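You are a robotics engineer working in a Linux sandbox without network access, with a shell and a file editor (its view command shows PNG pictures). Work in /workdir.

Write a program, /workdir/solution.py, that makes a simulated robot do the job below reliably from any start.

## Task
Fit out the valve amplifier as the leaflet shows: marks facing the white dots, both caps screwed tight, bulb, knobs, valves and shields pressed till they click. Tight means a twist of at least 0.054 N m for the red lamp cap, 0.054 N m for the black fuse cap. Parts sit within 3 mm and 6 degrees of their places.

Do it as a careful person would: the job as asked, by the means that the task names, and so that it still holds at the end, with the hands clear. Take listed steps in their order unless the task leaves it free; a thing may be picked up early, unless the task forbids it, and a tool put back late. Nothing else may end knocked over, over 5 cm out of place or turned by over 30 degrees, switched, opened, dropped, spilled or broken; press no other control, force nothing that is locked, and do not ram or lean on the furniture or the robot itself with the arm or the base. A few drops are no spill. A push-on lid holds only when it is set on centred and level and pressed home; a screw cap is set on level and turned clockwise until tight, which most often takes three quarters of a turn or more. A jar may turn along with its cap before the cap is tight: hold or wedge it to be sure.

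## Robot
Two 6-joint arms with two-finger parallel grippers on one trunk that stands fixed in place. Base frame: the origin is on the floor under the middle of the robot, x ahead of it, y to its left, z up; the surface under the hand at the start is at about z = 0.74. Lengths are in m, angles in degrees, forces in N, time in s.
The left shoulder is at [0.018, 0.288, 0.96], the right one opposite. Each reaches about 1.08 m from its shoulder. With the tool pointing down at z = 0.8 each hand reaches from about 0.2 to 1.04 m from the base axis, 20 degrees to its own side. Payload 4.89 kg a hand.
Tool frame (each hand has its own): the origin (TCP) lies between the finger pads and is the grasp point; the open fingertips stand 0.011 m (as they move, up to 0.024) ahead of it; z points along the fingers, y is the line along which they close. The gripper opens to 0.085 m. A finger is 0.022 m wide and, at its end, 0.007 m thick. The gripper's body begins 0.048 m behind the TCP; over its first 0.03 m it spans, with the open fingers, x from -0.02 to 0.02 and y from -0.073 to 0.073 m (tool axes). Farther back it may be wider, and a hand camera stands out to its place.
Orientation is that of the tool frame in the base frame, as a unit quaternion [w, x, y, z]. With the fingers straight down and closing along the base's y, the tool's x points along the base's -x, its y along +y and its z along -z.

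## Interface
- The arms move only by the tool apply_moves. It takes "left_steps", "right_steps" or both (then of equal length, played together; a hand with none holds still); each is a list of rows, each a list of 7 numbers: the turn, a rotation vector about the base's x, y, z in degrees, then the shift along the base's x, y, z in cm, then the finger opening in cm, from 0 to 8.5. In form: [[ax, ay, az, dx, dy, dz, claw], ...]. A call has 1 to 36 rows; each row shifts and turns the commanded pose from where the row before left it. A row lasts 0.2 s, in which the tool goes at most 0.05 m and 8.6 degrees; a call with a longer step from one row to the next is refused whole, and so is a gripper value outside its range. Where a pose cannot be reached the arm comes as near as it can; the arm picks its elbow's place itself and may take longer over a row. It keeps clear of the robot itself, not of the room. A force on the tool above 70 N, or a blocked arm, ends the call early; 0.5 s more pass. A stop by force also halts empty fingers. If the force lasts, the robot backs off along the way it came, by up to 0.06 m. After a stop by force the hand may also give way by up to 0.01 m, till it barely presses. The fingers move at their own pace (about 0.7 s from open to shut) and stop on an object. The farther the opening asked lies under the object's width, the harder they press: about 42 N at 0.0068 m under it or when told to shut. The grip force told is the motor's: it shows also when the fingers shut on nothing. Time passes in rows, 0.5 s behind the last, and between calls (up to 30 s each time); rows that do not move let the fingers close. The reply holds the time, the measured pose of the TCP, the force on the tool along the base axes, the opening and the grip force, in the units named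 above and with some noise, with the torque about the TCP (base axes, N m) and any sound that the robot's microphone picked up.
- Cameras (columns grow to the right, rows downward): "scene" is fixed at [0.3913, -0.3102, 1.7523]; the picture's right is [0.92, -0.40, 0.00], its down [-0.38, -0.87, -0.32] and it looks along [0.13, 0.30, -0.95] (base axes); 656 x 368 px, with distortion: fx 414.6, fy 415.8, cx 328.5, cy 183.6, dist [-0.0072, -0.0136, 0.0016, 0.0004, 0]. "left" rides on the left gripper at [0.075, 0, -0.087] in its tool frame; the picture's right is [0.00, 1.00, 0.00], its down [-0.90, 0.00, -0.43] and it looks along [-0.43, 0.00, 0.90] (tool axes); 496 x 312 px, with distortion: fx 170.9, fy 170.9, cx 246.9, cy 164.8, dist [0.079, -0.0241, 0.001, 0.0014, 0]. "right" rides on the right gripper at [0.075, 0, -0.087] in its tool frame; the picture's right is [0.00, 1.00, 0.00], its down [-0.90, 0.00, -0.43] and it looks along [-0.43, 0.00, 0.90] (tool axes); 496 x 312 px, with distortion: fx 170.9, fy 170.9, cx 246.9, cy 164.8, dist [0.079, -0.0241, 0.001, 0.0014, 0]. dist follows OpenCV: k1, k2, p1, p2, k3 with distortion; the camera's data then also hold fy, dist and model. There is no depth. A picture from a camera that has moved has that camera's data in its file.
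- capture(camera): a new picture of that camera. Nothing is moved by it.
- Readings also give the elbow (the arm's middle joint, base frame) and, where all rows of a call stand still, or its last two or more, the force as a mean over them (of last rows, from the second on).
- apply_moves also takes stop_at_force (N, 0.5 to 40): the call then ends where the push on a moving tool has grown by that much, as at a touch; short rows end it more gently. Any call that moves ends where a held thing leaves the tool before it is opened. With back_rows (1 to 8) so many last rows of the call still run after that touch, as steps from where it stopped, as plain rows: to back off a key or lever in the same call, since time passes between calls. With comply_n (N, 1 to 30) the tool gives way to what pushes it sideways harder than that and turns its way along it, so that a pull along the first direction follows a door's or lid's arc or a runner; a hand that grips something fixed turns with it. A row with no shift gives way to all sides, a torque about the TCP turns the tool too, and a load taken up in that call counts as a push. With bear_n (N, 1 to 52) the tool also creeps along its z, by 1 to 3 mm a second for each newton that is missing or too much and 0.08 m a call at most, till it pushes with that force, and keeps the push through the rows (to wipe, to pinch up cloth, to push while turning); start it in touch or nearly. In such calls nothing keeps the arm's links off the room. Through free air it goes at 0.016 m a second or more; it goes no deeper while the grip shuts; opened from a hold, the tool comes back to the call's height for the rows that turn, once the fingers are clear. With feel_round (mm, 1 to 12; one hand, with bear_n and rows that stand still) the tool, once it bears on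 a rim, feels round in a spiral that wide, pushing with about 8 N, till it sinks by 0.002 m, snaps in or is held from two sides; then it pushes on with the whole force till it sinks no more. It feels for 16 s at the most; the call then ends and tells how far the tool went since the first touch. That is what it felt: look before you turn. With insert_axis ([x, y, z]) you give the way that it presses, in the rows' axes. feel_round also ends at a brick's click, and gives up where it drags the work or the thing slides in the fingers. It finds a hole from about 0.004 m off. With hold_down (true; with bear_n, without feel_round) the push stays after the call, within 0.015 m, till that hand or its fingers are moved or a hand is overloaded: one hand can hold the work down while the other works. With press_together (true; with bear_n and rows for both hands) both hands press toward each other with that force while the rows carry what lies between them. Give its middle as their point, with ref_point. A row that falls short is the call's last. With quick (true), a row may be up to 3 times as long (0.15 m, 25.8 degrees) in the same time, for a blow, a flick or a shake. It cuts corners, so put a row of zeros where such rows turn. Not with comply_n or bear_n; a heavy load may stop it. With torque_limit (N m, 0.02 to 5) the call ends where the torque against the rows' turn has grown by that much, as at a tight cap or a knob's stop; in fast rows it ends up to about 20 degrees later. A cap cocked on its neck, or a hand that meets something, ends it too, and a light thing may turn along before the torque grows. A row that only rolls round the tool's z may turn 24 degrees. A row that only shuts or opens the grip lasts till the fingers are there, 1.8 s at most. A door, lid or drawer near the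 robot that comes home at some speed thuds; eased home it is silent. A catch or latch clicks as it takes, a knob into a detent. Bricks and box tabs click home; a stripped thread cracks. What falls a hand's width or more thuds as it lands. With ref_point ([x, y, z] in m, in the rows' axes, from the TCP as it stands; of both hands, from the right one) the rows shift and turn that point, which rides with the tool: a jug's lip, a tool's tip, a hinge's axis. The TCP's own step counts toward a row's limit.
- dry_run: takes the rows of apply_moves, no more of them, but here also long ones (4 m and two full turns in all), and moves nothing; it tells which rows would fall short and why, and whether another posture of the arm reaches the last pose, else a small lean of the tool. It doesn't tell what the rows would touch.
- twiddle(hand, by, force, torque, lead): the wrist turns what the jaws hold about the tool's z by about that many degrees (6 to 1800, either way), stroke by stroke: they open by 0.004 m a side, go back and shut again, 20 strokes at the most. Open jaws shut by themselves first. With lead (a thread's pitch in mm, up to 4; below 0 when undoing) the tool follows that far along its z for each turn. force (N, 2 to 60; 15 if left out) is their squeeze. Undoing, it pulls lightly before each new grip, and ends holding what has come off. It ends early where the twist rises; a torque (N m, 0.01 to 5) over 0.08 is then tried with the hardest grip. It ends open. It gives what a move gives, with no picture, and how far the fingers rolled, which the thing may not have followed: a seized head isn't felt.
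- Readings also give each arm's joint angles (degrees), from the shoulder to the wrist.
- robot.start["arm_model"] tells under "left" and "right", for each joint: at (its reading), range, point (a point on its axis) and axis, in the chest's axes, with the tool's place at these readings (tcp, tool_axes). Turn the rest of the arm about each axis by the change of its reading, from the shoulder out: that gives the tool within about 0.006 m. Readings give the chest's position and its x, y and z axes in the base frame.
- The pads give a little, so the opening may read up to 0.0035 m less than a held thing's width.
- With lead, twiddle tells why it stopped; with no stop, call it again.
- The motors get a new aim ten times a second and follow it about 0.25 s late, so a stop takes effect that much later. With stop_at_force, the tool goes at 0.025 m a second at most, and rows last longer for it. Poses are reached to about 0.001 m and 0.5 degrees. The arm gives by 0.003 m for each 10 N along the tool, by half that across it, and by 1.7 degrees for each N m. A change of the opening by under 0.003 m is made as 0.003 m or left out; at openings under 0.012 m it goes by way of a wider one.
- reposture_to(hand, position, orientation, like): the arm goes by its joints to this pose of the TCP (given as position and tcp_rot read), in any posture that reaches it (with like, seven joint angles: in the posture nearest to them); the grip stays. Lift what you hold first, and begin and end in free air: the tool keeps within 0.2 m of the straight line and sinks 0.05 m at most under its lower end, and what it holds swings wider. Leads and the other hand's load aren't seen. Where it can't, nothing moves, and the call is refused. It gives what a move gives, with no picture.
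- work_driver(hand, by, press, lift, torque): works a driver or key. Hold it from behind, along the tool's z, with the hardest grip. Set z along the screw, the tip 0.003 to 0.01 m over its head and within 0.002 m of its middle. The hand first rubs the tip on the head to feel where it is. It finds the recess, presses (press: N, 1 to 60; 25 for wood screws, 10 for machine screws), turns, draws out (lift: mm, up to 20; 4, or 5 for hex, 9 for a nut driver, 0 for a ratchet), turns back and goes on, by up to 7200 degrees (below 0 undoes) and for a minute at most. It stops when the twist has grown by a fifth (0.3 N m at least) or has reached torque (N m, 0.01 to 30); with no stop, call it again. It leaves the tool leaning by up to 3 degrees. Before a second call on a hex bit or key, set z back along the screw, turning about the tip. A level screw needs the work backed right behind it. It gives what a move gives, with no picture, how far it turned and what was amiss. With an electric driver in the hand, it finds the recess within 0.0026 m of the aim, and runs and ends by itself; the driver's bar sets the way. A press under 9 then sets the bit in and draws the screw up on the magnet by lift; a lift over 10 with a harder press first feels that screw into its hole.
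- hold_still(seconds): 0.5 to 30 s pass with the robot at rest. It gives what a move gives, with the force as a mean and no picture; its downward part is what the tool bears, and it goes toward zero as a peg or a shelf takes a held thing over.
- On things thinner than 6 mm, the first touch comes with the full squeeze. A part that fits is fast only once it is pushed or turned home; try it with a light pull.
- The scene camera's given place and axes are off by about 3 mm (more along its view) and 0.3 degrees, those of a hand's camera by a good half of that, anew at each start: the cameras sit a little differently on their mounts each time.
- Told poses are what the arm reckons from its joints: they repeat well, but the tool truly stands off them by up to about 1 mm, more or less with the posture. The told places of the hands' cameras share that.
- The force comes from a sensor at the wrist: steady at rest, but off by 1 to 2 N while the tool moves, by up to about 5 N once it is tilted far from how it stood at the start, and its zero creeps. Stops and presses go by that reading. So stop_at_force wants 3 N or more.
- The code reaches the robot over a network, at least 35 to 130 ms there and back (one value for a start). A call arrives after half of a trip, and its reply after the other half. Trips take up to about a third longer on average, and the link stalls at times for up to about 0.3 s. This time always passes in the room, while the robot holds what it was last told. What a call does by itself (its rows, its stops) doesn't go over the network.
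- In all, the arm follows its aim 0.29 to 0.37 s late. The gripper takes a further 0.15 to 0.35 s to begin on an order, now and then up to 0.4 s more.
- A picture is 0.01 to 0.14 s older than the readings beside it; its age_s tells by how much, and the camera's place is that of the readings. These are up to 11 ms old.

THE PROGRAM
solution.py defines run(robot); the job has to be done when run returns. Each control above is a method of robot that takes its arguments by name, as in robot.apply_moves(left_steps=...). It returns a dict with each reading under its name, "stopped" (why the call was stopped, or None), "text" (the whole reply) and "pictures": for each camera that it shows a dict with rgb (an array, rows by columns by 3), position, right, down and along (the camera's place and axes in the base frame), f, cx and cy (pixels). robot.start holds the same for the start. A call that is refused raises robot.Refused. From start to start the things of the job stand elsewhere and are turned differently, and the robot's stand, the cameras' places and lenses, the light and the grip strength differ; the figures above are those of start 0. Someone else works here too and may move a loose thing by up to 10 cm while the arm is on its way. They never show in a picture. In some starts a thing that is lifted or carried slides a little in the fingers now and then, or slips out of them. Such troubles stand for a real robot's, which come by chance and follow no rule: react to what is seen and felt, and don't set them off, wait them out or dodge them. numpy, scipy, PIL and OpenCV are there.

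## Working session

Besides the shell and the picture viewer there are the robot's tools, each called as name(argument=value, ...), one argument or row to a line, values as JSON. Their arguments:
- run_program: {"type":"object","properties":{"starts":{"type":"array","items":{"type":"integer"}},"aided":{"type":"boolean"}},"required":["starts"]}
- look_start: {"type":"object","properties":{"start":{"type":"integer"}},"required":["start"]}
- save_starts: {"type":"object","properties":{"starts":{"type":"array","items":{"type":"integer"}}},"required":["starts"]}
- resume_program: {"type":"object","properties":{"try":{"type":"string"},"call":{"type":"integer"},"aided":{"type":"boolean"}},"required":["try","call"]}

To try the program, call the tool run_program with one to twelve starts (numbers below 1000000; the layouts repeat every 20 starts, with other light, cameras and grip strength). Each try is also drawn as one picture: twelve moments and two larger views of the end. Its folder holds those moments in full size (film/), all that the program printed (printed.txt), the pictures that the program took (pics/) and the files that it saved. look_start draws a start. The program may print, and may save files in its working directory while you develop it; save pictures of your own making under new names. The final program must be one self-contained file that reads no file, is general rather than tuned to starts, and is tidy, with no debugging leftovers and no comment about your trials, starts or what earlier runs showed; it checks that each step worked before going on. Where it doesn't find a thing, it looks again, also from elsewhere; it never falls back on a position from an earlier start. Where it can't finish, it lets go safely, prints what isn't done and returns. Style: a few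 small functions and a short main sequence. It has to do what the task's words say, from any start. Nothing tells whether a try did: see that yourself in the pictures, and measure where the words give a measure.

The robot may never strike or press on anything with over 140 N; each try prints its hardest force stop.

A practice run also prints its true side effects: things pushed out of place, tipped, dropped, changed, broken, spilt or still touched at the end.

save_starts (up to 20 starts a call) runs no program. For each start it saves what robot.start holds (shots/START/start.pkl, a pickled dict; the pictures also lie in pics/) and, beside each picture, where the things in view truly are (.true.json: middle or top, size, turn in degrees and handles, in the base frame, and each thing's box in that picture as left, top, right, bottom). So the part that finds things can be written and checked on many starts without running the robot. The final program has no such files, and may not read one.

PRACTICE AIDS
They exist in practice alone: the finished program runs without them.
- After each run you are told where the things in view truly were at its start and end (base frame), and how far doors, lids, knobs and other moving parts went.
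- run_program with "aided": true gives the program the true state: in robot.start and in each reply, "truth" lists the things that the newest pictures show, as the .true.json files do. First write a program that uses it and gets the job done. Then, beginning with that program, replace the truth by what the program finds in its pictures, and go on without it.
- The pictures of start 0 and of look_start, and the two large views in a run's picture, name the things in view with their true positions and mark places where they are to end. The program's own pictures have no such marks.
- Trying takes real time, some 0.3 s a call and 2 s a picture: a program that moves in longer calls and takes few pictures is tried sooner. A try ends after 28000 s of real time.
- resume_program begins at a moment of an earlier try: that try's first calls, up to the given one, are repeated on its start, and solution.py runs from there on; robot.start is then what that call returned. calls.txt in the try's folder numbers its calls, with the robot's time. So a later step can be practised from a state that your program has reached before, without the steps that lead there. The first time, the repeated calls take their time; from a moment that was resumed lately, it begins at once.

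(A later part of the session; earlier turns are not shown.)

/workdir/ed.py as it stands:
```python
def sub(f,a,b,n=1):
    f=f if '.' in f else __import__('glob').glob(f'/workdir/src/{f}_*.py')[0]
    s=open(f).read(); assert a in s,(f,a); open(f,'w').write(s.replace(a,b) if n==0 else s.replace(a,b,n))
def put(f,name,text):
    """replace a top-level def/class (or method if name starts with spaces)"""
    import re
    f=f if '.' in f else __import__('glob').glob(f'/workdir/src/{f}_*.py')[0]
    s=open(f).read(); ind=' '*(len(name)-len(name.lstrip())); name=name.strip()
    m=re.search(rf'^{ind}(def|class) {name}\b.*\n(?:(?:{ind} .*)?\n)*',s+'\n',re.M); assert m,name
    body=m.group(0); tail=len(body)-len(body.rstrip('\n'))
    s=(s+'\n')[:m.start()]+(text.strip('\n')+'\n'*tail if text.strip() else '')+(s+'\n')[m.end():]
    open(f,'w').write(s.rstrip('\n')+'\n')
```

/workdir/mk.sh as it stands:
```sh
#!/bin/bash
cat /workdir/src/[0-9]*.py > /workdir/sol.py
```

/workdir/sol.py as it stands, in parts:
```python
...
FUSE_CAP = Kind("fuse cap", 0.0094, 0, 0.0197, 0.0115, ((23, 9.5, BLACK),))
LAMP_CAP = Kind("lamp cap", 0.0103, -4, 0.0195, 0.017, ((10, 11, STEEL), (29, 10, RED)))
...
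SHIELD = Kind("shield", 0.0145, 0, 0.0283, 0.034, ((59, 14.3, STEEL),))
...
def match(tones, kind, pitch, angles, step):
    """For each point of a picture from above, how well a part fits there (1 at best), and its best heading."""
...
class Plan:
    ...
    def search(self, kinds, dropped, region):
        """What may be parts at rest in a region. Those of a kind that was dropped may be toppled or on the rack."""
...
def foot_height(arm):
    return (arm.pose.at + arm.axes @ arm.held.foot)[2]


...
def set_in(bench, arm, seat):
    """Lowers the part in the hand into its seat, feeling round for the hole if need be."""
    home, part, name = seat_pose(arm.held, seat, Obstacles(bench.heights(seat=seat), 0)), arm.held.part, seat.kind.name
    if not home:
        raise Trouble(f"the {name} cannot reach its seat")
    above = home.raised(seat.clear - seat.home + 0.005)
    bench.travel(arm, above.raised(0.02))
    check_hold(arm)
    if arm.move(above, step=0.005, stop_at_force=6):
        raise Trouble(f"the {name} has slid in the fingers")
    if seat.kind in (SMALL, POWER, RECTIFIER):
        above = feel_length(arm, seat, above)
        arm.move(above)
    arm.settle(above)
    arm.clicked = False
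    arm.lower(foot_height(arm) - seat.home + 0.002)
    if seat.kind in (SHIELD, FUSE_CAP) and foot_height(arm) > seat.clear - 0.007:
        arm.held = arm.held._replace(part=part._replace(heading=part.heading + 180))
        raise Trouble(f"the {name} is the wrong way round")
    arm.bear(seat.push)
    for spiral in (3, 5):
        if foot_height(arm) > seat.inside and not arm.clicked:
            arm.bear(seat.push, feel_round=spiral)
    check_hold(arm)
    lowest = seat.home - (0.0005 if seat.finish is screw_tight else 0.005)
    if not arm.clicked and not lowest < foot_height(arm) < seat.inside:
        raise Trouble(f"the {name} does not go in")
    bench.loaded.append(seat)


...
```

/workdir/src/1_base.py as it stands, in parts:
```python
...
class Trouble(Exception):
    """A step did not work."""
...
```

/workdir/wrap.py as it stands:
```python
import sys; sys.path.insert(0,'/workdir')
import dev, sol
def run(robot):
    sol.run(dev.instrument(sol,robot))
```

View /workdir/sheet.png

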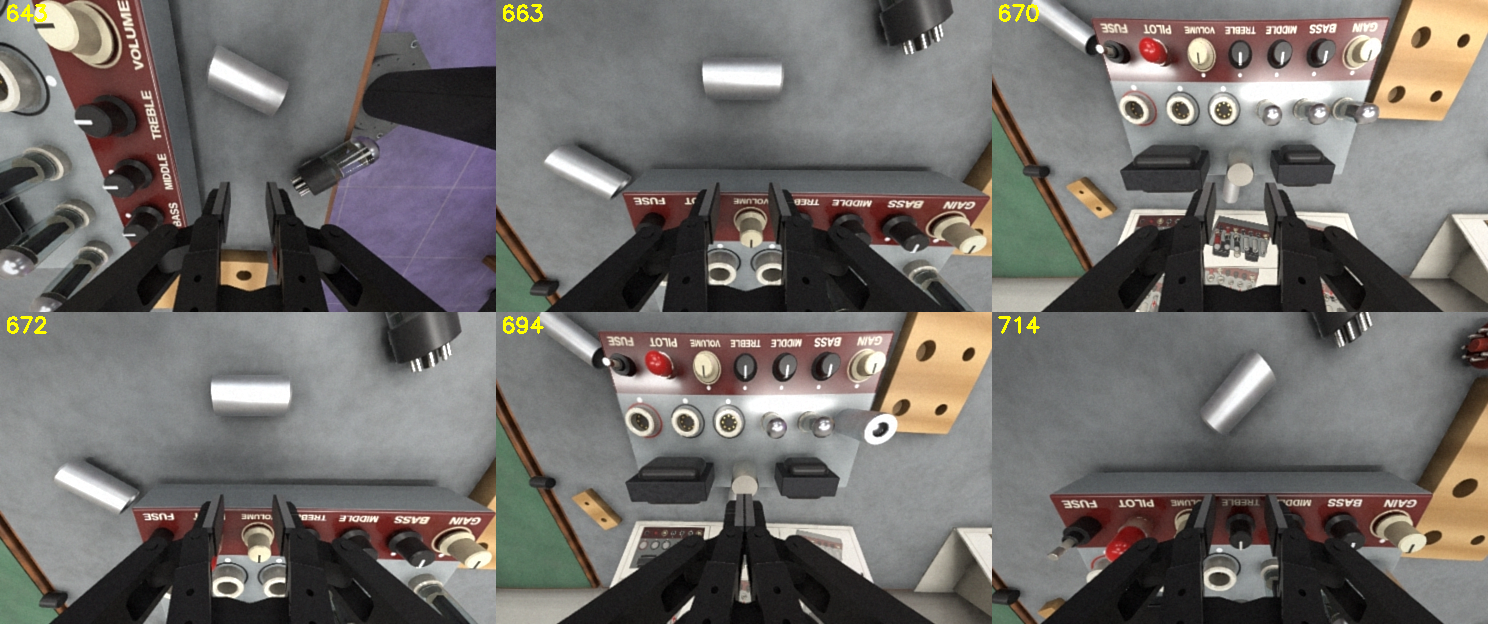

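run_program(
  starts=[504],
  aided=true,
)

```text
start 504: the program ran to its end; ended at 2159 s after 871 calls; force stops 0; side effects: none; picture: runs/051_start504/film.png
truly, at the start (base frame, m): mains fuse middle [0.841, -0.315, 0.761], turned -65.0 degrees; small valve middle [0.756, 0.329, 0.75], turned 173.0 degrees; valve shield middle [0.556, -0.059, 0.755], turned -101.0 degrees; small valve middle [0.721, 0.349, 0.75], turned -116.0 degrees; valve shield middle [0.61, -0.239, 0.755], turned 155.0 degrees; small valve middle [0.79, 0.266, 0.75], turned 108.0 degrees; valve shield middle [0.83, -0.054, 0.755], turned -86.0 degrees; power valve middle [0.472, 0.016, 0.755], turned -59.0 degrees; power valve middle [0.525, 0.267, 0.756], turned -107.0 degrees; rectifier valve middle [0.504, 0.17, 0.756], turned -84.0 degrees; cream amplifier knob middle [0.508, -0.275, 0.749], turned 157.0 degrees; black amplifier knob middle [0.556, 0.028, 0.749], turned -29.0 degrees; black amplifier knob middle [0.849, 0.061, 0.749], turned -177.0 degrees; black amplifier knob middle [0.491, -0.18, 0.749], turned 137.0 degrees; cream amplifier knob middle [0.768, -0.261, 0.749], turned -123.0 degrees; pilot bulb middle [0.605, -0.334, 0.745], turned -38.0 degrees
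truly, at the end (base frame, m): small valve middle [0.696, 0.038, 0.818], turned 171.0 degrees; valve shield middle [0.696, 0.084, 0.819], turned 163.0 degrees; small valve middle [0.696, -0.008, 0.818], turned -178.0 degrees; valve shield middle [0.696, -0.008, 0.82], turned -163.0 degrees; small valve middle [0.696, 0.084, 0.818], turned 171.0 degrees; valve shield middle [0.696, 0.038, 0.82], turned -170.0 degrees; power valve middle [0.697, -0.111, 0.833], turned -88.0 degrees; power valve middle [0.697, -0.06, 0.833], turned -89.0 degrees; rectifier valve middle [0.696, -0.164, 0.838], turned -89.0 degrees; cream amplifier knob middle [0.64, -0.082, 0.802], turned -90.0 degrees; black amplifier knob middle [0.64, 0.044, 0.802], turned -90.0 degrees; black amplifier knob middle [0.64, 0.002, 0.802], turned -90.0 degrees; black amplifier knob middle [0.64, -0.04, 0.802], turned -90.0 degrees; cream amplifier knob middle [0.64, 0.086, 0.802], turned -90.0 degrees; red lamp cap middle [0.64, -0.125, 0.81], turned 92.0 degrees; black fuse cap middle [0.64, -0.168, 0.815], turned 131.0 degrees
The amplifier is fitted out.
```

```bash
cd /workdir && python - <<'E'
import glob,re
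d='runs/050_start504'
pics=sorted(int(re.search(r'/(\d+)_',f).group(1)) for f in glob.glob(d+'/pics/*.png'))[3:]
calls=[l.split() for l in open(d+'/calls.txt')]
caps=[int(c[0]) for c in calls if c[-1]=='capture']
m=dict(zip(pics,caps)); print(len(pics),len(caps),{p:m[p] for p in (145,161,186,696,714,737,865,881,906)})
for a,b in ((m[714],m[737]),(m[161],m[186])):
  print([(int(c[0]),round(float(c[1])-float(p[1]),1)) for p,c in zip(calls[a-1:b],calls[a:b+1])])
E
grep -n "SAYS" runs/051_start504/log.txt; grep -n "PICK.* shield" -A32 runs/051_start504/log.txt | sed -n 1,75p | cut -c1-190
```

```text
176:SAYS Trouble: the fuse cap is the wrong way round call 143
662:SAYS Trouble: the shield is the wrong way round call 514
753:SAYS Trouble: the shield is the wrong way round call 583
840:SAYS Trouble: the shield is the wrong way round call 648
1131:SAYS The amplifier is fitted out. call 871
642:PICK right shield [ 0.557 -0.06 ] h157 fit0.90 yaw157 tilt45 open42.6
643-  #498 R 15  t 1315.1 [0.5373, -0.0526, 0.8099] F [-1.9, -1.5, 1.8] w 0.0432 0.0 
644-  #499 R 1  t 1316.1 [0.5373, -0.0526, 0.8098] F [-1.9, -1.4, 1.8] w 0.0432 0.0 
645-  #500 R 1  t 1317.2 [0.5375, -0.0527, 0.8109] F [-2.1, -1.0, 1.9] w 0.0432 0.0 
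646-  #501 R 1  t 1318.2 [0.5368, -0.0518, 0.81] F [-1.5, -1.3, 1.7] w 0.0432 0.2 
647-  #502 R 9 {'stop_at_force': 6} t 1320.9 [0.5368, -0.0518, 0.7698] F [-1.8, -1.4, 1.5] w 0.0432 0.1 
648-  #503 R 1  t 1321.9 [0.5368, -0.0518, 0.7657] F [-1.3, -1.4, 1.7] w 0.0432 0.0 
649-  #504 R 1  t 1323.0 [0.5376, -0.0524, 0.7647] F [-1.2, -0.4, 1.5] w 0.0432 0.1 
650-  #505 R 1  t 1324.1 [0.5372, -0.0523, 0.7655] F [-1.1, -1.3, 1.2] w 0.0432 0.1 
651-  #506 R 2  t 1326.4 [0.5373, -0.0522, 0.7656] F [-0.4, -2.0, 3.7] w 0.0291 37.3 
652-  #507 R 4  t 1328.1 [0.5369, -0.0525, 0.7951] F [-1.1, -1.9, 1.4] w 0.0291 37.2 
653-HELD shield 29.1 [28.   0.  43.6]
654-  #508 R 34  t 1335.8 [0.6845, 0.0851, 0.9217] F [-1.0, -0.9, 0.1] w 0.0291 37.5 
655-  #509 R 5 {'stop_at_force': 6} t 1337.6 [0.6851, 0.0844, 0.8995] F [-0.9, -1.1, 0.8] w 0.0291 36.6 
656-  #510 R 1  t 1338.7 [0.6851, 0.0844, 0.8994] F [-1.1, -1.3, 1.0] w 0.0291 37.3 
657-  #511 R 1  t 1339.7 [0.6852, 0.0844, 0.8994] F [-0.8, -1.4, 0.9] w 0.0291 37.1 
658-  #512 R 1  t 1340.8 [0.6843, 0.0838, 0.9002] F [-0.1, -1.0, 1.1] w 0.0291 36.9 
659-  #513 R 1  t 1341.8 [0.6843, 0.0838, 0.9003] F [-0.4, -1.0, 1.1] w 0.0291 36.9 
660-  #514 R 36 {'stop_at_force': 4} t 1345.0 [0.6848, 0.0841, 0.8915] F [-0.5, -1.6, 1.9] w 0.0291 37.2 row13 FSTOP
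661-SET shield r in4.5 touch[-0.1  0.1 50.6]T(-0,0,51,180)
662-SAYS Trouble: the shield is the wrong way round call 514
663-  #515 R 4  t 1346.7 [0.6845, 0.0842, 0.9209] F [-1.2, -1.5, 0.1] w 0.0291 36.7 
664-LAY shield
665-  #516 R 26  t 1353.1 [0.529, -0.1099, 0.8054] F [2.5, 0.1, -1.1] w 0.0288 35.8 
666-  #517 R 7 {'stop_at_force': 6} t 1355.3 [0.5282, -0.1091, 0.7739] F [2.4, -1.1, -1.6] w 0.0288 35.5 
667-  #518 R 16 {'stop_at_force': 3} t 1358.2 [0.5283, -0.1092, 0.7654] F [2.2, -0.5, -0.3] w 0.0288 35.3 row11 FSTOP
668-  #519 R 2  t 1359.9 [0.5283, -0.1092, 0.7654] F [2.4, -0.7, -0.9] w 0.0376 0.0 
669-  #520 R 3  t 1361.3 [0.5283, -0.1094, 0.8051] F [1.7, -1.0, -1.5] w 0.0376 0.0 
670-  #521 R 18  t 1365.8 [0.602, -0.088, 0.823] F [0.2, 0.0, 0.6] w 0.0376 0.0 
671-  #522 pic right
672-INSPECT 39 shield [ 0.528 -0.088] h90 fit1.00 -> shield [ 0.528 -0.091] h89 fit0.91 err[-1.8 -2.3] yaw-180.0
673-  #523 R 25  t 1373.3 [0.2803, -0.8213, 1.0502] F [0.3, -0.2, -0.5] w 0.0376 0.0 
674-  #524 L 29  t 1380.0 [0.7402, -0.0402, 0.9281] F [-1.0, -0.8, -0.5] w 0.0296 0.1 
--
683:PICK right shield [ 0.529 -0.091] h89 fit0.90 yaw89 tilt45 open42.6
684-  #531 R 18  t 1402.2 [0.5292, -0.0702, 0.8106] F [0.3, 1.1, 2.6] w 0.0424 0.1 
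685-  #532 R 1  t 1403.2 [0.5292, -0.0702, 0.8106] F [0.3, 0.8, 2.3] w 0.0424 0.0 
686-  #533 R 1  t 1404.2 [0.5287, -0.0692, 0.8096] F [0.3, 0.8, 1.9] w 0.0424 0.1 
687-  #534 R 1  t 1405.3 [0.5287, -0.0692, 0.8105] F [0.0, 0.8, 2.3] w 0.0424 0.0 
688-  #535 R 9 {'stop_at_force': 6} t 1407.9 [0.5287, -0.0692, 0.7686] F [-0.2, 0.5, 1.9] w 0.0424 0.1 
689-  #536 R 1  t 1408.9 [0.5295, -0.0694, 0.7654] F [0.0, 0.6, 1.4] w 0.0424 0.0 
690-  #537 R 2  t 1411.5 [0.5295, -0.0694, 0.7654] F [-0.4, 0.9, 2.0] w 0.0288 36.9 
691-  #538 R 4  t 1413.1 [0.5293, -0.0692, 0.7955] F [0.2, 1.3, 1.6] w 0.0288 36.8 
692-HELD shield 28.8 [28.4 -0.  43.5]
693-  #539 R 26  t 1419.2 [0.6859, 0.084, 0.9208] F [-1.3, -1.5, -0.2] w 0.0285 35.4 
694-  #540 R 5 {'stop_at_force': 6} t 1421.1 [0.6851, 0.0836, 0.8999] F [-2.1, -1.4, 1.0] w 0.0285 35.6 
695-  #541 R 36 {'stop_at_force': 4} t 1429.1 [0.6853, 0.0839, 0.8643] F [-0.8, -2.1, 0.8] w 0.0285 35.9 
696-  #542 R 25 {'stop_at_force': 4} t 1435.2 [0.6849, 0.0841, 0.8416] F [-0.7, -1.1, 2.2] w 0.0285 35.7 row25 FSTOP
697-  #543 R 5 {'bear_n': 6} t 1437.1 [0.6848, 0.0842, 0.8413] F [-0.9, -1.4, 5.2] w 0.0285 35.2 
698-SET shield r in4.5 touch[-0.1  0.2  0.5]T(1,0,1,2) bear6[0.1 0.4 0.3]T(1,0,1,1)
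699-  #544 R 2  t 1438.7 [0.6846, 0.0843, 0.8394] F [-1.2, -1.1, 0.7] w 0.0365 0.1 
700-  #545 R 3  t 1440.2 [0.6849, 0.0841, 0.8788] F [-0.1, -1.3, 1.2] w 0.0365 0.1 
701-  #546 R 11  t 1443.3 [0.6961, 0.0838, 0.9132] F [1.2, -0.1, -0.3] w 0.0 27.1 
702-  #547 R 7 {'stop_at_force': 6} t 1445.5 [0.696, 0.0837, 0.8827] F [1.7, -0.4, -0.4] w 0.0 26.6 
703-  #548 R 15 {'stop_at_force': 4} t 1448.7 [0.6961, 0.0841, 0.8741] F [0.8, -0.5, 1.1] w 0.0 26.8 row12 FSTOP
704-TIPS shield touch 0.6 
705-  #549 R 5 {'bear_n': 15} t 1450.5 [0.6966, 0.0844, 0.8736] F [-0.8, -1.1, 14.8] w 0.0 27.6 
706-TIPS shield bear15 0.1 
707-  #550 R 5 {'bear_n': 22} t 1452.4 [0.6963, 0.084, 0.8727] F [-1.4, -1.4, 19.9] w 0.0 27.8 heard: snap
708-TIPS shield bear22 -0.9 *
709-  #551 R 1  t 1453.4 [0.696, 0.0838, 0.8813] F [0.8, -0.1, -0.1] w 0.0 27.7 
710-DONE shield
711-FIT 13 shield call 551 t 1453.4
712-  #552 R 8  t 1455.9 [0.7412, -0.04, 0.9285] F [0.1, 0.3, 0.2] w 0.0 26.9 
713-  #553 pic right
714-STAYS 42 True [0.  0.3 0.3 0.3 0.1 0.2 0.2 0.1]
715-  #554 R 18  t 1460.8 [0.8278, 0.0263, 0.8232] F [1.1, -0.2, 0.2] w 0.0 25.9 
--
718:PICK right shield [ 0.829 -0.054] h171 fit0.81 yaw171 tilt0 open42.6
719-  #556 R 16  t 1466.6 [0.837, -0.0551, 0.8097] F [1.3, 0.1, 0.2] w 0.0424 0.1 
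720-  #557 R 1  t 1467.7 [0.8369, -0.0552, 0.8097] F [1.1, 0.1, 0.2] w 0.0424 0.1 
721-  #558 R 1  t 1468.7 [0.8362, -0.0553, 0.8095] F [1.3, 0.2, 0.1] w 0.0424 0.1 
722-  #559 R 9 {'stop_at_force': 6} t 1471.4 [0.8365, -0.0554, 0.7683] F [0.9, -0.3, 0.0] w 0.0424 0.0 
723-  #560 R 1  t 1472.4 [0.8363, -0.0551, 0.7639] F [1.4, -0.4, 0.6] w 0.0424 0.0 
724-  #561 R 1  t 1473.5 [0.8364, -0.0551, 0.764] F [1.2, -0.6, 0.7] w 0.0424 0.3 Traceback (most recent call last):
  File "<stdin>", line 6, in <module>
KeyError: 145
```

```bash
cd /workdir && python - <<'E'
import glob,re,json
d='runs/050_start504'
pics=sorted(int(re.search(r'pics/(\d+)_',f).group(1)) for f in glob.glob(d+'/pics/*.png'))[3:]
calls=[l.split() for l in open(d+'/calls.txt')]
caps=[int(c[0]) for c in calls if c[-1]=='capture']
m=dict(zip(pics,caps)); print(len(pics),len(caps),{p:m[p] for p in (145,161,186,696,714,737,865,881,906)})
for a,b in ((m[714],m[737]),(m[161],m[186])):
  print([(int(c[0]),round(float(c[1])-float(p[1]),1)) for p,c in zip(calls[a-1:b],calls[a:b+1])])
E
```

```text
198 198 {145: 116, 161: 130, 186: 152, 696: 637, 714: 654, 737: 676, 865: 800, 881: 816, 906: 840}
[(655, 7.4), (656, 1.0), (657, 1.0), (658, 1.1), (659, 1.0), (660, 2.7), (661, 1.0), (662, 2.6), (663, 1.6), (664, 7.1), (665, 1.9), (666, 5.4), (667, 1.8), (668, 6.4), (669, 4.0), (670, 1.5), (671, 1.4), (672, 3.3), (673, 2.0), (674, 4.1), (675, 2.2), (676, 0.2), (677, 2.1)]
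[(131, 9.3), (132, 1.1), (133, 1.0), (134, 2.7), (135, 1.0), (136, 1.1), (137, 1.0), (138, 1.0), (139, 1.1), (140, 1.7), (141, 1.6), (142, 7.8), (143, 1.6), (144, 1.1), (145, 1.0), (146, 2.6), (147, 1.6), (148, 5.5), (149, 1.6), (150, 1.4), (151, 3.7), (152, 0.2), (153, 3.4)]
```

```bash
cd /workdir && cat > solution.py <<'E'
import numpy as np
def show(tag,x):
    print(tag,x['right_position'],x['right_tcp_rot'],x['right_wrist_force'],x['right_gripper_width'],x['right_grip_force'],x.get('stopped'))
    for t in x.get('truth',[]):
        if ('shield' in t['name'] or 'small' in t['name']) and abs(t['centre'][1]-.038)<.02: print('   ',t['name'],np.round(t['centre'],4),t.get('tilt'))
def run(robot):
    show('start',robot.start); show('pic',robot.capture(camera='right'))
    for i in range(8):
        x=robot.apply_moves(right_steps=[[0,0,0,0,0,-.1,2.13]]*3,stop_at_force=4); show(i,{**x,**robot.capture(camera='right'),'stopped':x['stopped']})
        if x['stopped']: break
E
```

```text
(no output)
```

resume_program(
  try="050_start504",
  call=665,
  aided=true,
)

```text
start 504: the program crashed; ended at 1672 s after 1 calls; force stops 0; side effects: valve shield2 is still touched; picture: runs/052_start504/film.png
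truly, at the start (base frame, m): mains fuse middle [0.841, -0.315, 0.761], turned -65.0 degrees; small valve middle [0.756, 0.329, 0.75], turned 173.0 degrees; valve shield middle [0.556, -0.059, 0.755], turned -101.0 degrees; small valve middle [0.721, 0.349, 0.75], turned -116.0 degrees; valve shield middle [0.61, -0.239, 0.755], turned 155.0 degrees; small valve middle [0.79, 0.266, 0.75], turned 108.0 degrees; valve shield middle [0.83, -0.054, 0.755], turned -86.0 degrees; power valve middle [0.472, 0.016, 0.755], turned -59.0 degrees; power valve middle [0.525, 0.267, 0.756], turned -107.0 degrees; rectifier valve middle [0.504, 0.17, 0.756], turned -84.0 degrees; cream amplifier knob middle [0.508, -0.275, 0.749], turned 157.0 degrees; black amplifier knob middle [0.556, 0.028, 0.749], turned -29.0 degrees; black amplifier knob middle [0.849, 0.061, 0.749], turned -177.0 degrees; black amplifier knob middle [0.491, -0.18, 0.749], turned 137.0 degrees; cream amplifier knob middle [0.768, -0.261, 0.749], turned -123.0 degrees; pilot bulb middle [0.605, -0.334, 0.745], turned -38.0 degrees
truly, at the end (base frame, m): mains fuse middle [0.64, -0.168, 0.806], turned -88.0 degrees; small valve middle [0.696, 0.038, 0.818], turned -170.0 degrees; valve shield middle [0.696, 0.084, 0.82], turned 165.0 degrees; small valve middle [0.696, -0.008, 0.818], turned -179.0 degrees; valve shield middle [0.709, 0.038, 0.878], turned 163.0 degrees; small valve middle [0.696, 0.084, 0.818], turned 179.0 degrees; valve shield middle [0.83, -0.054, 0.755], turned -86.0 degrees; power valve middle [0.472, 0.016, 0.755], turned -59.0 degrees; power valve middle [0.525, 0.267, 0.756], turned -107.0 degrees; rectifier valve middle [0.504, 0.17, 0.756], turned -84.0 degrees; cream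 amplifier knob middle [0.64, -0.082, 0.802], turned -90.0 degrees; black amplifier knob middle [0.64, 0.002, 0.802], turned -91.0 degrees; black amplifier knob middle [0.64, -0.04, 0.802], turned -90.0 degrees; black amplifier knob middle [0.64, 0.044, 0.802], turned -90.0 degrees; cream amplifier knob middle [0.64, 0.086, 0.802], turned -90.0 degrees; pilot bulb middle [0.64, -0.125, 0.804], turned 164.0 degrees
start [0.6839, 0.0381, 0.8985] [0.442, 0.0, 0.897, 0.0] [-1.1, -0.8, 0.9] 0.028 36.4 None
    small valve [0.696 0.038 0.818] 1
    valve shield [0.709 0.038 0.878] 154
Traceback (most recent call last):
  File "solution.py", line 7, in run
    show('start',robot.start); show('pic',robot.capture(camera='right'))
                               ~~~~^^^^^^^^^^^^^^^^^^^^^^^^^^^^^^^^^^^^^
  File "solution.py", line 3, in show
    print(tag,x['right_position'],x['right_tcp_rot'],x['right_wrist_force'],x['right_gripper_width'],x['right_grip_force'],x.get('stopped'))
              ~^^^^^^^^^^^^^^^^^^
KeyError: 'right_position'
```

```bash
cd /workdir; python - <<'E'
import glob,re,collections,numpy as np
H=collections.defaultdict(list)
for f in glob.glob('runs/0[2-5]*_start*/log.txt'):
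    for l in open(f):
        m=re.match(r'SET (.+?) [lr] in([\d.]+) touch\[ *(\S+) +(\S+) +(\S+?) *\](.*)',l)
        if m: H[m.group(1)].append((float(m.group(5)),f.split('/')[1],m.group(6)))
for k,v in H.items():
    h=np.array([x[0] for x in v]); c=collections.Counter(np.round(h).astype(int)); print(k,len(h),' '.join(f'{a}:{b}' for a,b in sorted(c.items())))
print([x for x in H['shield'] if 3<x[0]<48])
E
cat > solution.py <<'E'
import numpy as np
def show(tag,x):
    print(tag,x['right_position'],x['right_wrist_force'],x['right_gripper_width'],x.get('stopped') and 'STOP',[(t['name'][:7],np.round(t['centre'],4).tolist(),t.get('tilt')) for t in x.get('truth',[]) if ('shield' in t['name'] or 'small' in t['name']) and abs(t['centre'][1]-.038)<.02])
def run(robot):
    def go(tag,rows,**k):
        x=robot.apply_moves(right_steps=rows,**k); show(tag,{**x,**robot.capture(camera='right'),'stopped':x['stopped']})
    robot.capture(camera='right')
    go('lower',[[0,0,0,0,0,-.1,2.13]]*36,stop_at_force=4)
    go('bear',[[0]*6+[2.13]]*5,bear_n=6,insert_axis=[0,0,-1])
    go('feel',[[0]*6+[2.13]]*5,bear_n=6,insert_axis=[0,0,-1],feel_round=3)
E
```

```text
rectifier 80 7:2 8:24 9:19 10:2 12:10 13:20 14:1 16:1 17:1
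power valve 138 10:20 11:39 12:60 13:15 14:1 15:1 17:2
fuse 56 -1:7 0:39 10:1 17:7 18:2
bulb 57 0:5 1:23 2:6 3:1 4:1 5:1 6:1 8:4 9:8 10:5 11:2
fuse cap 84 2:11 3:38 4:12 5:1 17:1 18:18 19:3
lamp cap 63 2:3 3:24 4:32 5:1 12:1 13:2
cream knob 136 1:53 2:7 3:3 5:1 6:1 7:2 8:2 9:3 10:37 11:16 12:11
black knob 192 1:126 2:15 5:2 7:2 8:3 9:6 10:32 11:5 13:1
small valve 223 4:1 5:1 6:30 7:99 8:85 9:6 12:1
shield 239 -1:7 0:33 1:17 2:15 3:14 4:9 5:7 6:5 7:3 8:2 10:3 25:1 45:1 47:1 48:1 50:9 51:24 52:23 53:21 54:17 55:15 56:3 57:2 58:2 59:1 60:3
[(10.5, '026_start114', 'T(-1,0,5,1) bear6[0.1 0.2 7.4]T(-1,0,2,1) feel6[ 1.  -0.3  5.8]T(0,0,1,1) feel6[ 1.8 -0.   5.9]T(0,2,1,5)'), (3.8, '020_start9', 'T(-0,0,1,0)'), (7.8, '021_start35', 'T(-0,0,6,1) bear6[0.3 0.2 3.5]T(-1,0,2,0)'), (6.0, '026_start142', 'T(-0,1,8,4) bear6[0.2 0.2 6. ]T(-0,1,8,4) feel6[-1.2 -0.1 -1. ]T(-1,0,1,3)'), (3.2, '046_start402', 'T(-0,0,1,0) bear6[-0.  -0.2  3. ]T(-0,0,1,0)'), (3.7, '037_start300', 'T(-1,0,1,2) bear6[ 0.  -0.1  3.2]T(-1,0,1,2)'), (5.7, '022_start48', 'T(-3,0,7,0) bear6[0.2 0.1 5.5]T(-3,0,7,1) feel6[ 0.1 -0.2 -0.1]T(-3,0,2,6)'), (3.4, '037_start302', 'T(-0,0,1,0) bear6[0.5 0.4 3.2]T(-0,1,1,1)'), (3.6, '046_start413', 'T(-0,0,5,1) bear6[ 0.4 -0.5 -1. ]T(-0,0,1,0)'), (3.2, '023_start70', 'T(1,1,5,1) bear6[-0.2 -0.  -1.2]T(-0,0,1,0)'), (3.9, '026_start122', 'T(-0,0,1,1) bear6[0.3 0.1 3.7]T(-0,0,1,1)'), (7.2, '037_start308', 'T(-1,-0,5,0) bear6[ 0.2 -0.3  3.2]T(-1,-0,1,1)'), (5.2, '046_start442', 'T(-0,0,6,0) bear6[-0.2 -0.2 -0.8]T(-0,0,1,0)'), (4.2, '035_start24', ' bear6[0.3 0.1 4.1]'), (3.6, '023_start62', 'T(-1,1,5,1) bear6[ 0.6 -0.  -0.5]T(-2,0,1,2)'), (6.2, '022_start42', 'T(-0,0,5,0) bear6[0.5 0.  2. ]T(-0,0,1,0)'), (4.7, '026_start119', 'T(-1,0,3,0) bear6[ 0.6 -0.5  2.9]T(-1,0,1,0)'), (4.2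, '035_start19', 'T(0,0,1,0) bear6[0.1 0.2 4.1]T(0,0,1,0)'), (5.9, '036_start38', 'T(1,0,7,1) bear6[ 0.1 -0.1  0.1]T(-0,0,1,0)'), (4.8, '021_start34', 'T(0,0,1,0) bear6[0.1 0.  4.8]T(0,0,1,0) feel6[0.6 0.7 5.1]T(0,1,1,1) feel6[ 2.8 -0.6  4.8]T(1,-1,1,3)'), (5.1, '023_start61', 'T(-0,0,6,1) bear6[-0.2 -0.3  0.1]T(-0,1,1,1)'), (47.0, '020_start2', 'T(-1,-1,46,0)'), (24.6, '020_start2', 'T(-0,0,26,1) bear6[-1.1 -1.  21.4]T(-1,-1,23,1) feel6[-2.5 -4.1 -0.8]T(-3,-4,1,0)'), (45.2, '020_start2', 'T(-2,0,47,6) bear6[-0.8 -0.3 41.5]T(-2,0,44,7) feel6[-2.3 -4.5 -1. ]T(-4,-5,1,5)'), (4.9, '020_start2', 'T(-3,-1,8,3) bear6[-0.1 -1.8  4.9]T(-3,-1,8,3) feel6[ 0.3 -4.  -1.7]T(-3,-5,1,3)'), (5.0, '021_start38', 'T(-2,0,5,2) bear6[ 0.8 -0.3  1.4]T(-2,0,1,2)'), (3.6, '022_start47', 'T(-0,1,5,0) bear6[-0.2  0.2 -0.2]T(-0,1,1,1)'), (7.1, '023_start63', 'T(-1,0,8,3) bear6[ 0.1 -0.7  7. ]T(-1,0,8,3) feel6[ 1.5  0.5 -0.1]T(1,1,1,3)'), (4.4, '020_start6', 'T(1,0,5,0)'), (6.1, '020_start6', 'T(1,0,6,1) bear6[-0.5 -0.4  2.5]T(0,0,2,0)'), (4.8, '037_start316', 'T(-1,0,1,1) bear6[0.3 0.1 4.7]T(-1,0,1,1) feel6[3.  0.1 3.2]T(1,0,1,2)'), (3.3, '020_start13', 'T(-1,0,5,0)'), (8.3, '023_start65', 'T(-0,0,2,0) bear6[ 0.8 -0.3  7.3]T(-0,0,2,1) feel6[1.3 0.4 7.2]T(1,1,1,1) feel6[ 5.1 -1.1  6.6]T(3,-1,1,7)'), (6.9, '023_start65', 'T(1,0,9,0) bear6[ 0.4 -0.2  6. ]T(1,0,8,0) feel6[-1.1  0.8  6.8]T(-1,1,9,1) feel6[-1.1  1.9  6.8]T(-1,2,9,1)'), (10.2, '023_start65', 'T(-0,1,12,0) bear6[0.7 0.6 9.8]T(-0,1,11,1) feel6[ 0.9 -1.6  9.7]T(-0,-1,11,0) feel6[3.2 2.2 9.4]T(2,3,11,1)'), (10.1, '023_start65', 'T(-0,0,13,1) bear6[-0.1  0.1  9.6]T(-0,0,13,1) feel6[ 1.4 -0.1  9.8]T(1,0,13,1) feel6[ 7.3 -4.   9.4]T(7,-4,13,8)')]
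```

resume_program(
  try="050_start504",
  call=665,
  aided=true,
)

```text
start 504: the program ran to its end; ended at 1688 s after 7 calls; force stops 0; side effects: valve shield2 is still touched; picture: runs/053_start504/film.png
truly, at the start (base frame, m): mains fuse middle [0.841, -0.315, 0.761], turned -65.0 degrees; small valve middle [0.756, 0.329, 0.75], turned 173.0 degrees; valve shield middle [0.556, -0.059, 0.755], turned -101.0 degrees; small valve middle [0.721, 0.349, 0.75], turned -116.0 degrees; valve shield middle [0.61, -0.239, 0.755], turned 155.0 degrees; small valve middle [0.79, 0.266, 0.75], turned 108.0 degrees; valve shield middle [0.83, -0.054, 0.755], turned -86.0 degrees; power valve middle [0.472, 0.016, 0.755], turned -59.0 degrees; power valve middle [0.525, 0.267, 0.756], turned -107.0 degrees; rectifier valve middle [0.504, 0.17, 0.756], turned -84.0 degrees; cream amplifier knob middle [0.508, -0.275, 0.749], turned 157.0 degrees; black amplifier knob middle [0.556, 0.028, 0.749], turned -29.0 degrees; black amplifier knob middle [0.849, 0.061, 0.749], turned -177.0 degrees; black amplifier knob middle [0.491, -0.18, 0.749], turned 137.0 degrees; cream amplifier knob middle [0.768, -0.261, 0.749], turned -123.0 degrees; pilot bulb middle [0.605, -0.334, 0.745], turned -38.0 degrees
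truly, at the end (base frame, m): small valve middle [0.664, 0.026, 0.802], turned 99.0 degrees; valve shield middle [0.696, 0.084, 0.82], turned 165.0 degrees; small valve middle [0.696, -0.008, 0.818], turned -179.0 degrees; valve shield middle [0.713, 0.037, 0.822], turned 164.0 degrees; valve shield middle [0.83, -0.054, 0.755], turned -86.0 degrees; power valve middle [0.525, 0.267, 0.756], turned -107.0 degrees; rectifier valve middle [0.504, 0.17, 0.756], turned -84.0 degrees; cream amplifier knob middle [0.64, -0.082, 0.802], turned -90.0 degrees; black amplifier knob middle [0.64, 0.002, 0.802], turned -91.0 degrees; black amplifier knob middle [0.64, -0.04, 0.802], turned -90.0 degrees; black amplifier knob middle [0.64, 0.044, 0.802], turned -90.0 degrees; cream amplifier knob middle [0.64, 0.086, 0.802], turned -90.0 degrees; red lamp cap middle [0.64, -0.125, 0.81], turned 91.0 degrees; black fuse cap middle [0.802, -0.374, 0.749], turned -7.0 degrees; valve amplifier middle [0.7, -0.04, 0.796], turned -90.0 degrees; valve block middle [0.624, 0.199, 0.749], turned -93.0 degrees
lower [0.684, 0.0378, 0.8782] [-1.5, -1.8, 1.4] 0.028 STOP [('small v', [0.695, 0.038, 0.818], 3), ('valve s', [0.71, 0.038, 0.858], 154)]
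bear [0.6844, 0.0379, 0.8754] [1.0, -1.3, 3.8] 0.028 None [('small v', [0.694, 0.038, 0.818], 5), ('valve s', [0.71, 0.038, 0.856], 154)]
feel [0.6892, 0.0375, 0.8442] [-0.6, -0.7, 2.1] 0.028 STOP [('small v', [0.664, 0.026, 0.802], 96), ('valve s', [0.713, 0.037, 0.822], 159)]
```

```bash
cd /workdir && cat > solution.py <<'E'
import numpy as np
def run(robot):
    x=robot.start; print(x['right_position'],x['right_tcp_rot'],x['right_gripper_width'],x['right_grip_force'])
    print([(t['name'][:7],np.round(t['centre'],4).tolist(),t.get('tilt'),t['yaw']) for t in robot.capture(camera='right').get('truth',[]) if 'shield' in t['name']])
E
```

```text
(no output)
```

resume_program(
  try="050_start504",
  call=663,
  aided=true,
)

```text
start 504: the program ran to its end; ended at 1663 s after 1 calls; force stops 0; side effects: valve shield2 is still touched; picture: runs/054_start504/film.png
truly, at the start (base frame, m): mains fuse middle [0.841, -0.315, 0.761], turned -65.0 degrees; small valve middle [0.756, 0.329, 0.75], turned 173.0 degrees; valve shield middle [0.556, -0.059, 0.755], turned -101.0 degrees; small valve middle [0.721, 0.349, 0.75], turned -116.0 degrees; valve shield middle [0.61, -0.239, 0.755], turned 155.0 degrees; small valve middle [0.79, 0.266, 0.75], turned 108.0 degrees; valve shield middle [0.83, -0.054, 0.755], turned -86.0 degrees; power valve middle [0.472, 0.016, 0.755], turned -59.0 degrees; power valve middle [0.525, 0.267, 0.756], turned -107.0 degrees; rectifier valve middle [0.504, 0.17, 0.756], turned -84.0 degrees; cream amplifier knob middle [0.508, -0.275, 0.749], turned 157.0 degrees; black amplifier knob middle [0.556, 0.028, 0.749], turned -29.0 degrees; black amplifier knob middle [0.849, 0.061, 0.749], turned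 -177.0 degrees; black amplifier knob middle [0.491, -0.18, 0.749], turned 137.0 degrees; cream amplifier knob middle [0.768, -0.261, 0.749], turned -123.0 degrees; pilot bulb middle [0.605, -0.334, 0.745], turned -38.0 degrees
truly, at the end (base frame, m): mains fuse middle [0.64, -0.168, 0.806], turned -88.0 degrees; small valve middle [0.696, 0.038, 0.818], turned -170.0 degrees; valve shield middle [0.696, 0.084, 0.82], turned 165.0 degrees; small valve middle [0.696, -0.008, 0.818], turned -179.0 degrees; valve shield middle [0.541, -0.044, 0.785], turned -130.0 degrees; small valve middle [0.696, 0.084, 0.818], turned 179.0 degrees; valve shield middle [0.83, -0.054, 0.755], turned -86.0 degrees; power valve middle [0.472, 0.016, 0.755], turned -59.0 degrees; power valve middle [0.525, 0.267, 0.756], turned -107.0 degrees; rectifier valve middle [0.504, 0.17, 0.756], turned -84.0 degrees; cream amplifier knob middle [0.64, -0.082, 0.802], turned -90.0 degrees; black amplifier knob middle [0.64, 0.002, 0.802], turned -91.0 degrees; black amplifier knob middle [0.64, -0.04, 0.802], turned -90.0 degrees; black amplifier knob middle [0.64, 0.044, 0.802], turned -90.0 degrees; cream amplifier knob middle [0.64, 0.086, 0.802], turned -90.0 degrees; pilot bulb middle [0.64, -0.125, 0.804], turned 164.0 degrees
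[0.5268, -0.0283, 0.7961] [0.126, 0.868, -0.375, 0.298] 0.0285 36.5
[('valve s', [0.696, 0.084, 0.82], 0, 165.0), ('valve s', [0.541, -0.044, 0.785], 92, -130.0), ('valve s', [0.83, -0.054, 0.755], 90, -86.0)]
```

```bash
cd /workdir && python - <<'E'
from ed import *
sub('6','''    if seat.kind in (SHIELD, FUSE_CAP) and foot_height(arm) > seat.clear - 0.007:
        arm.held = arm.held._replace(part=part._replace(heading=part.heading + 180))
        raise Trouble(f"the {name} is the wrong way round")
''','''    if seat.kind in (SHIELD, FUSE_CAP) and foot_height(arm) > seat.clear - 0.007:
        arm.held = arm.held._replace(part=part._replace(heading=part.heading + 180))
        raise Trouble(f"the {name} is the wrong way round")
    if seat.kind in (SHIELD, LAMP_CAP) and foot_height(arm) > seat.inside + 0.006:
        raise Trouble(f"the {name} does not slide over what it covers")
''')
E
./mk.sh; cp wrap.py solution.py
```

```text
(no output)
```

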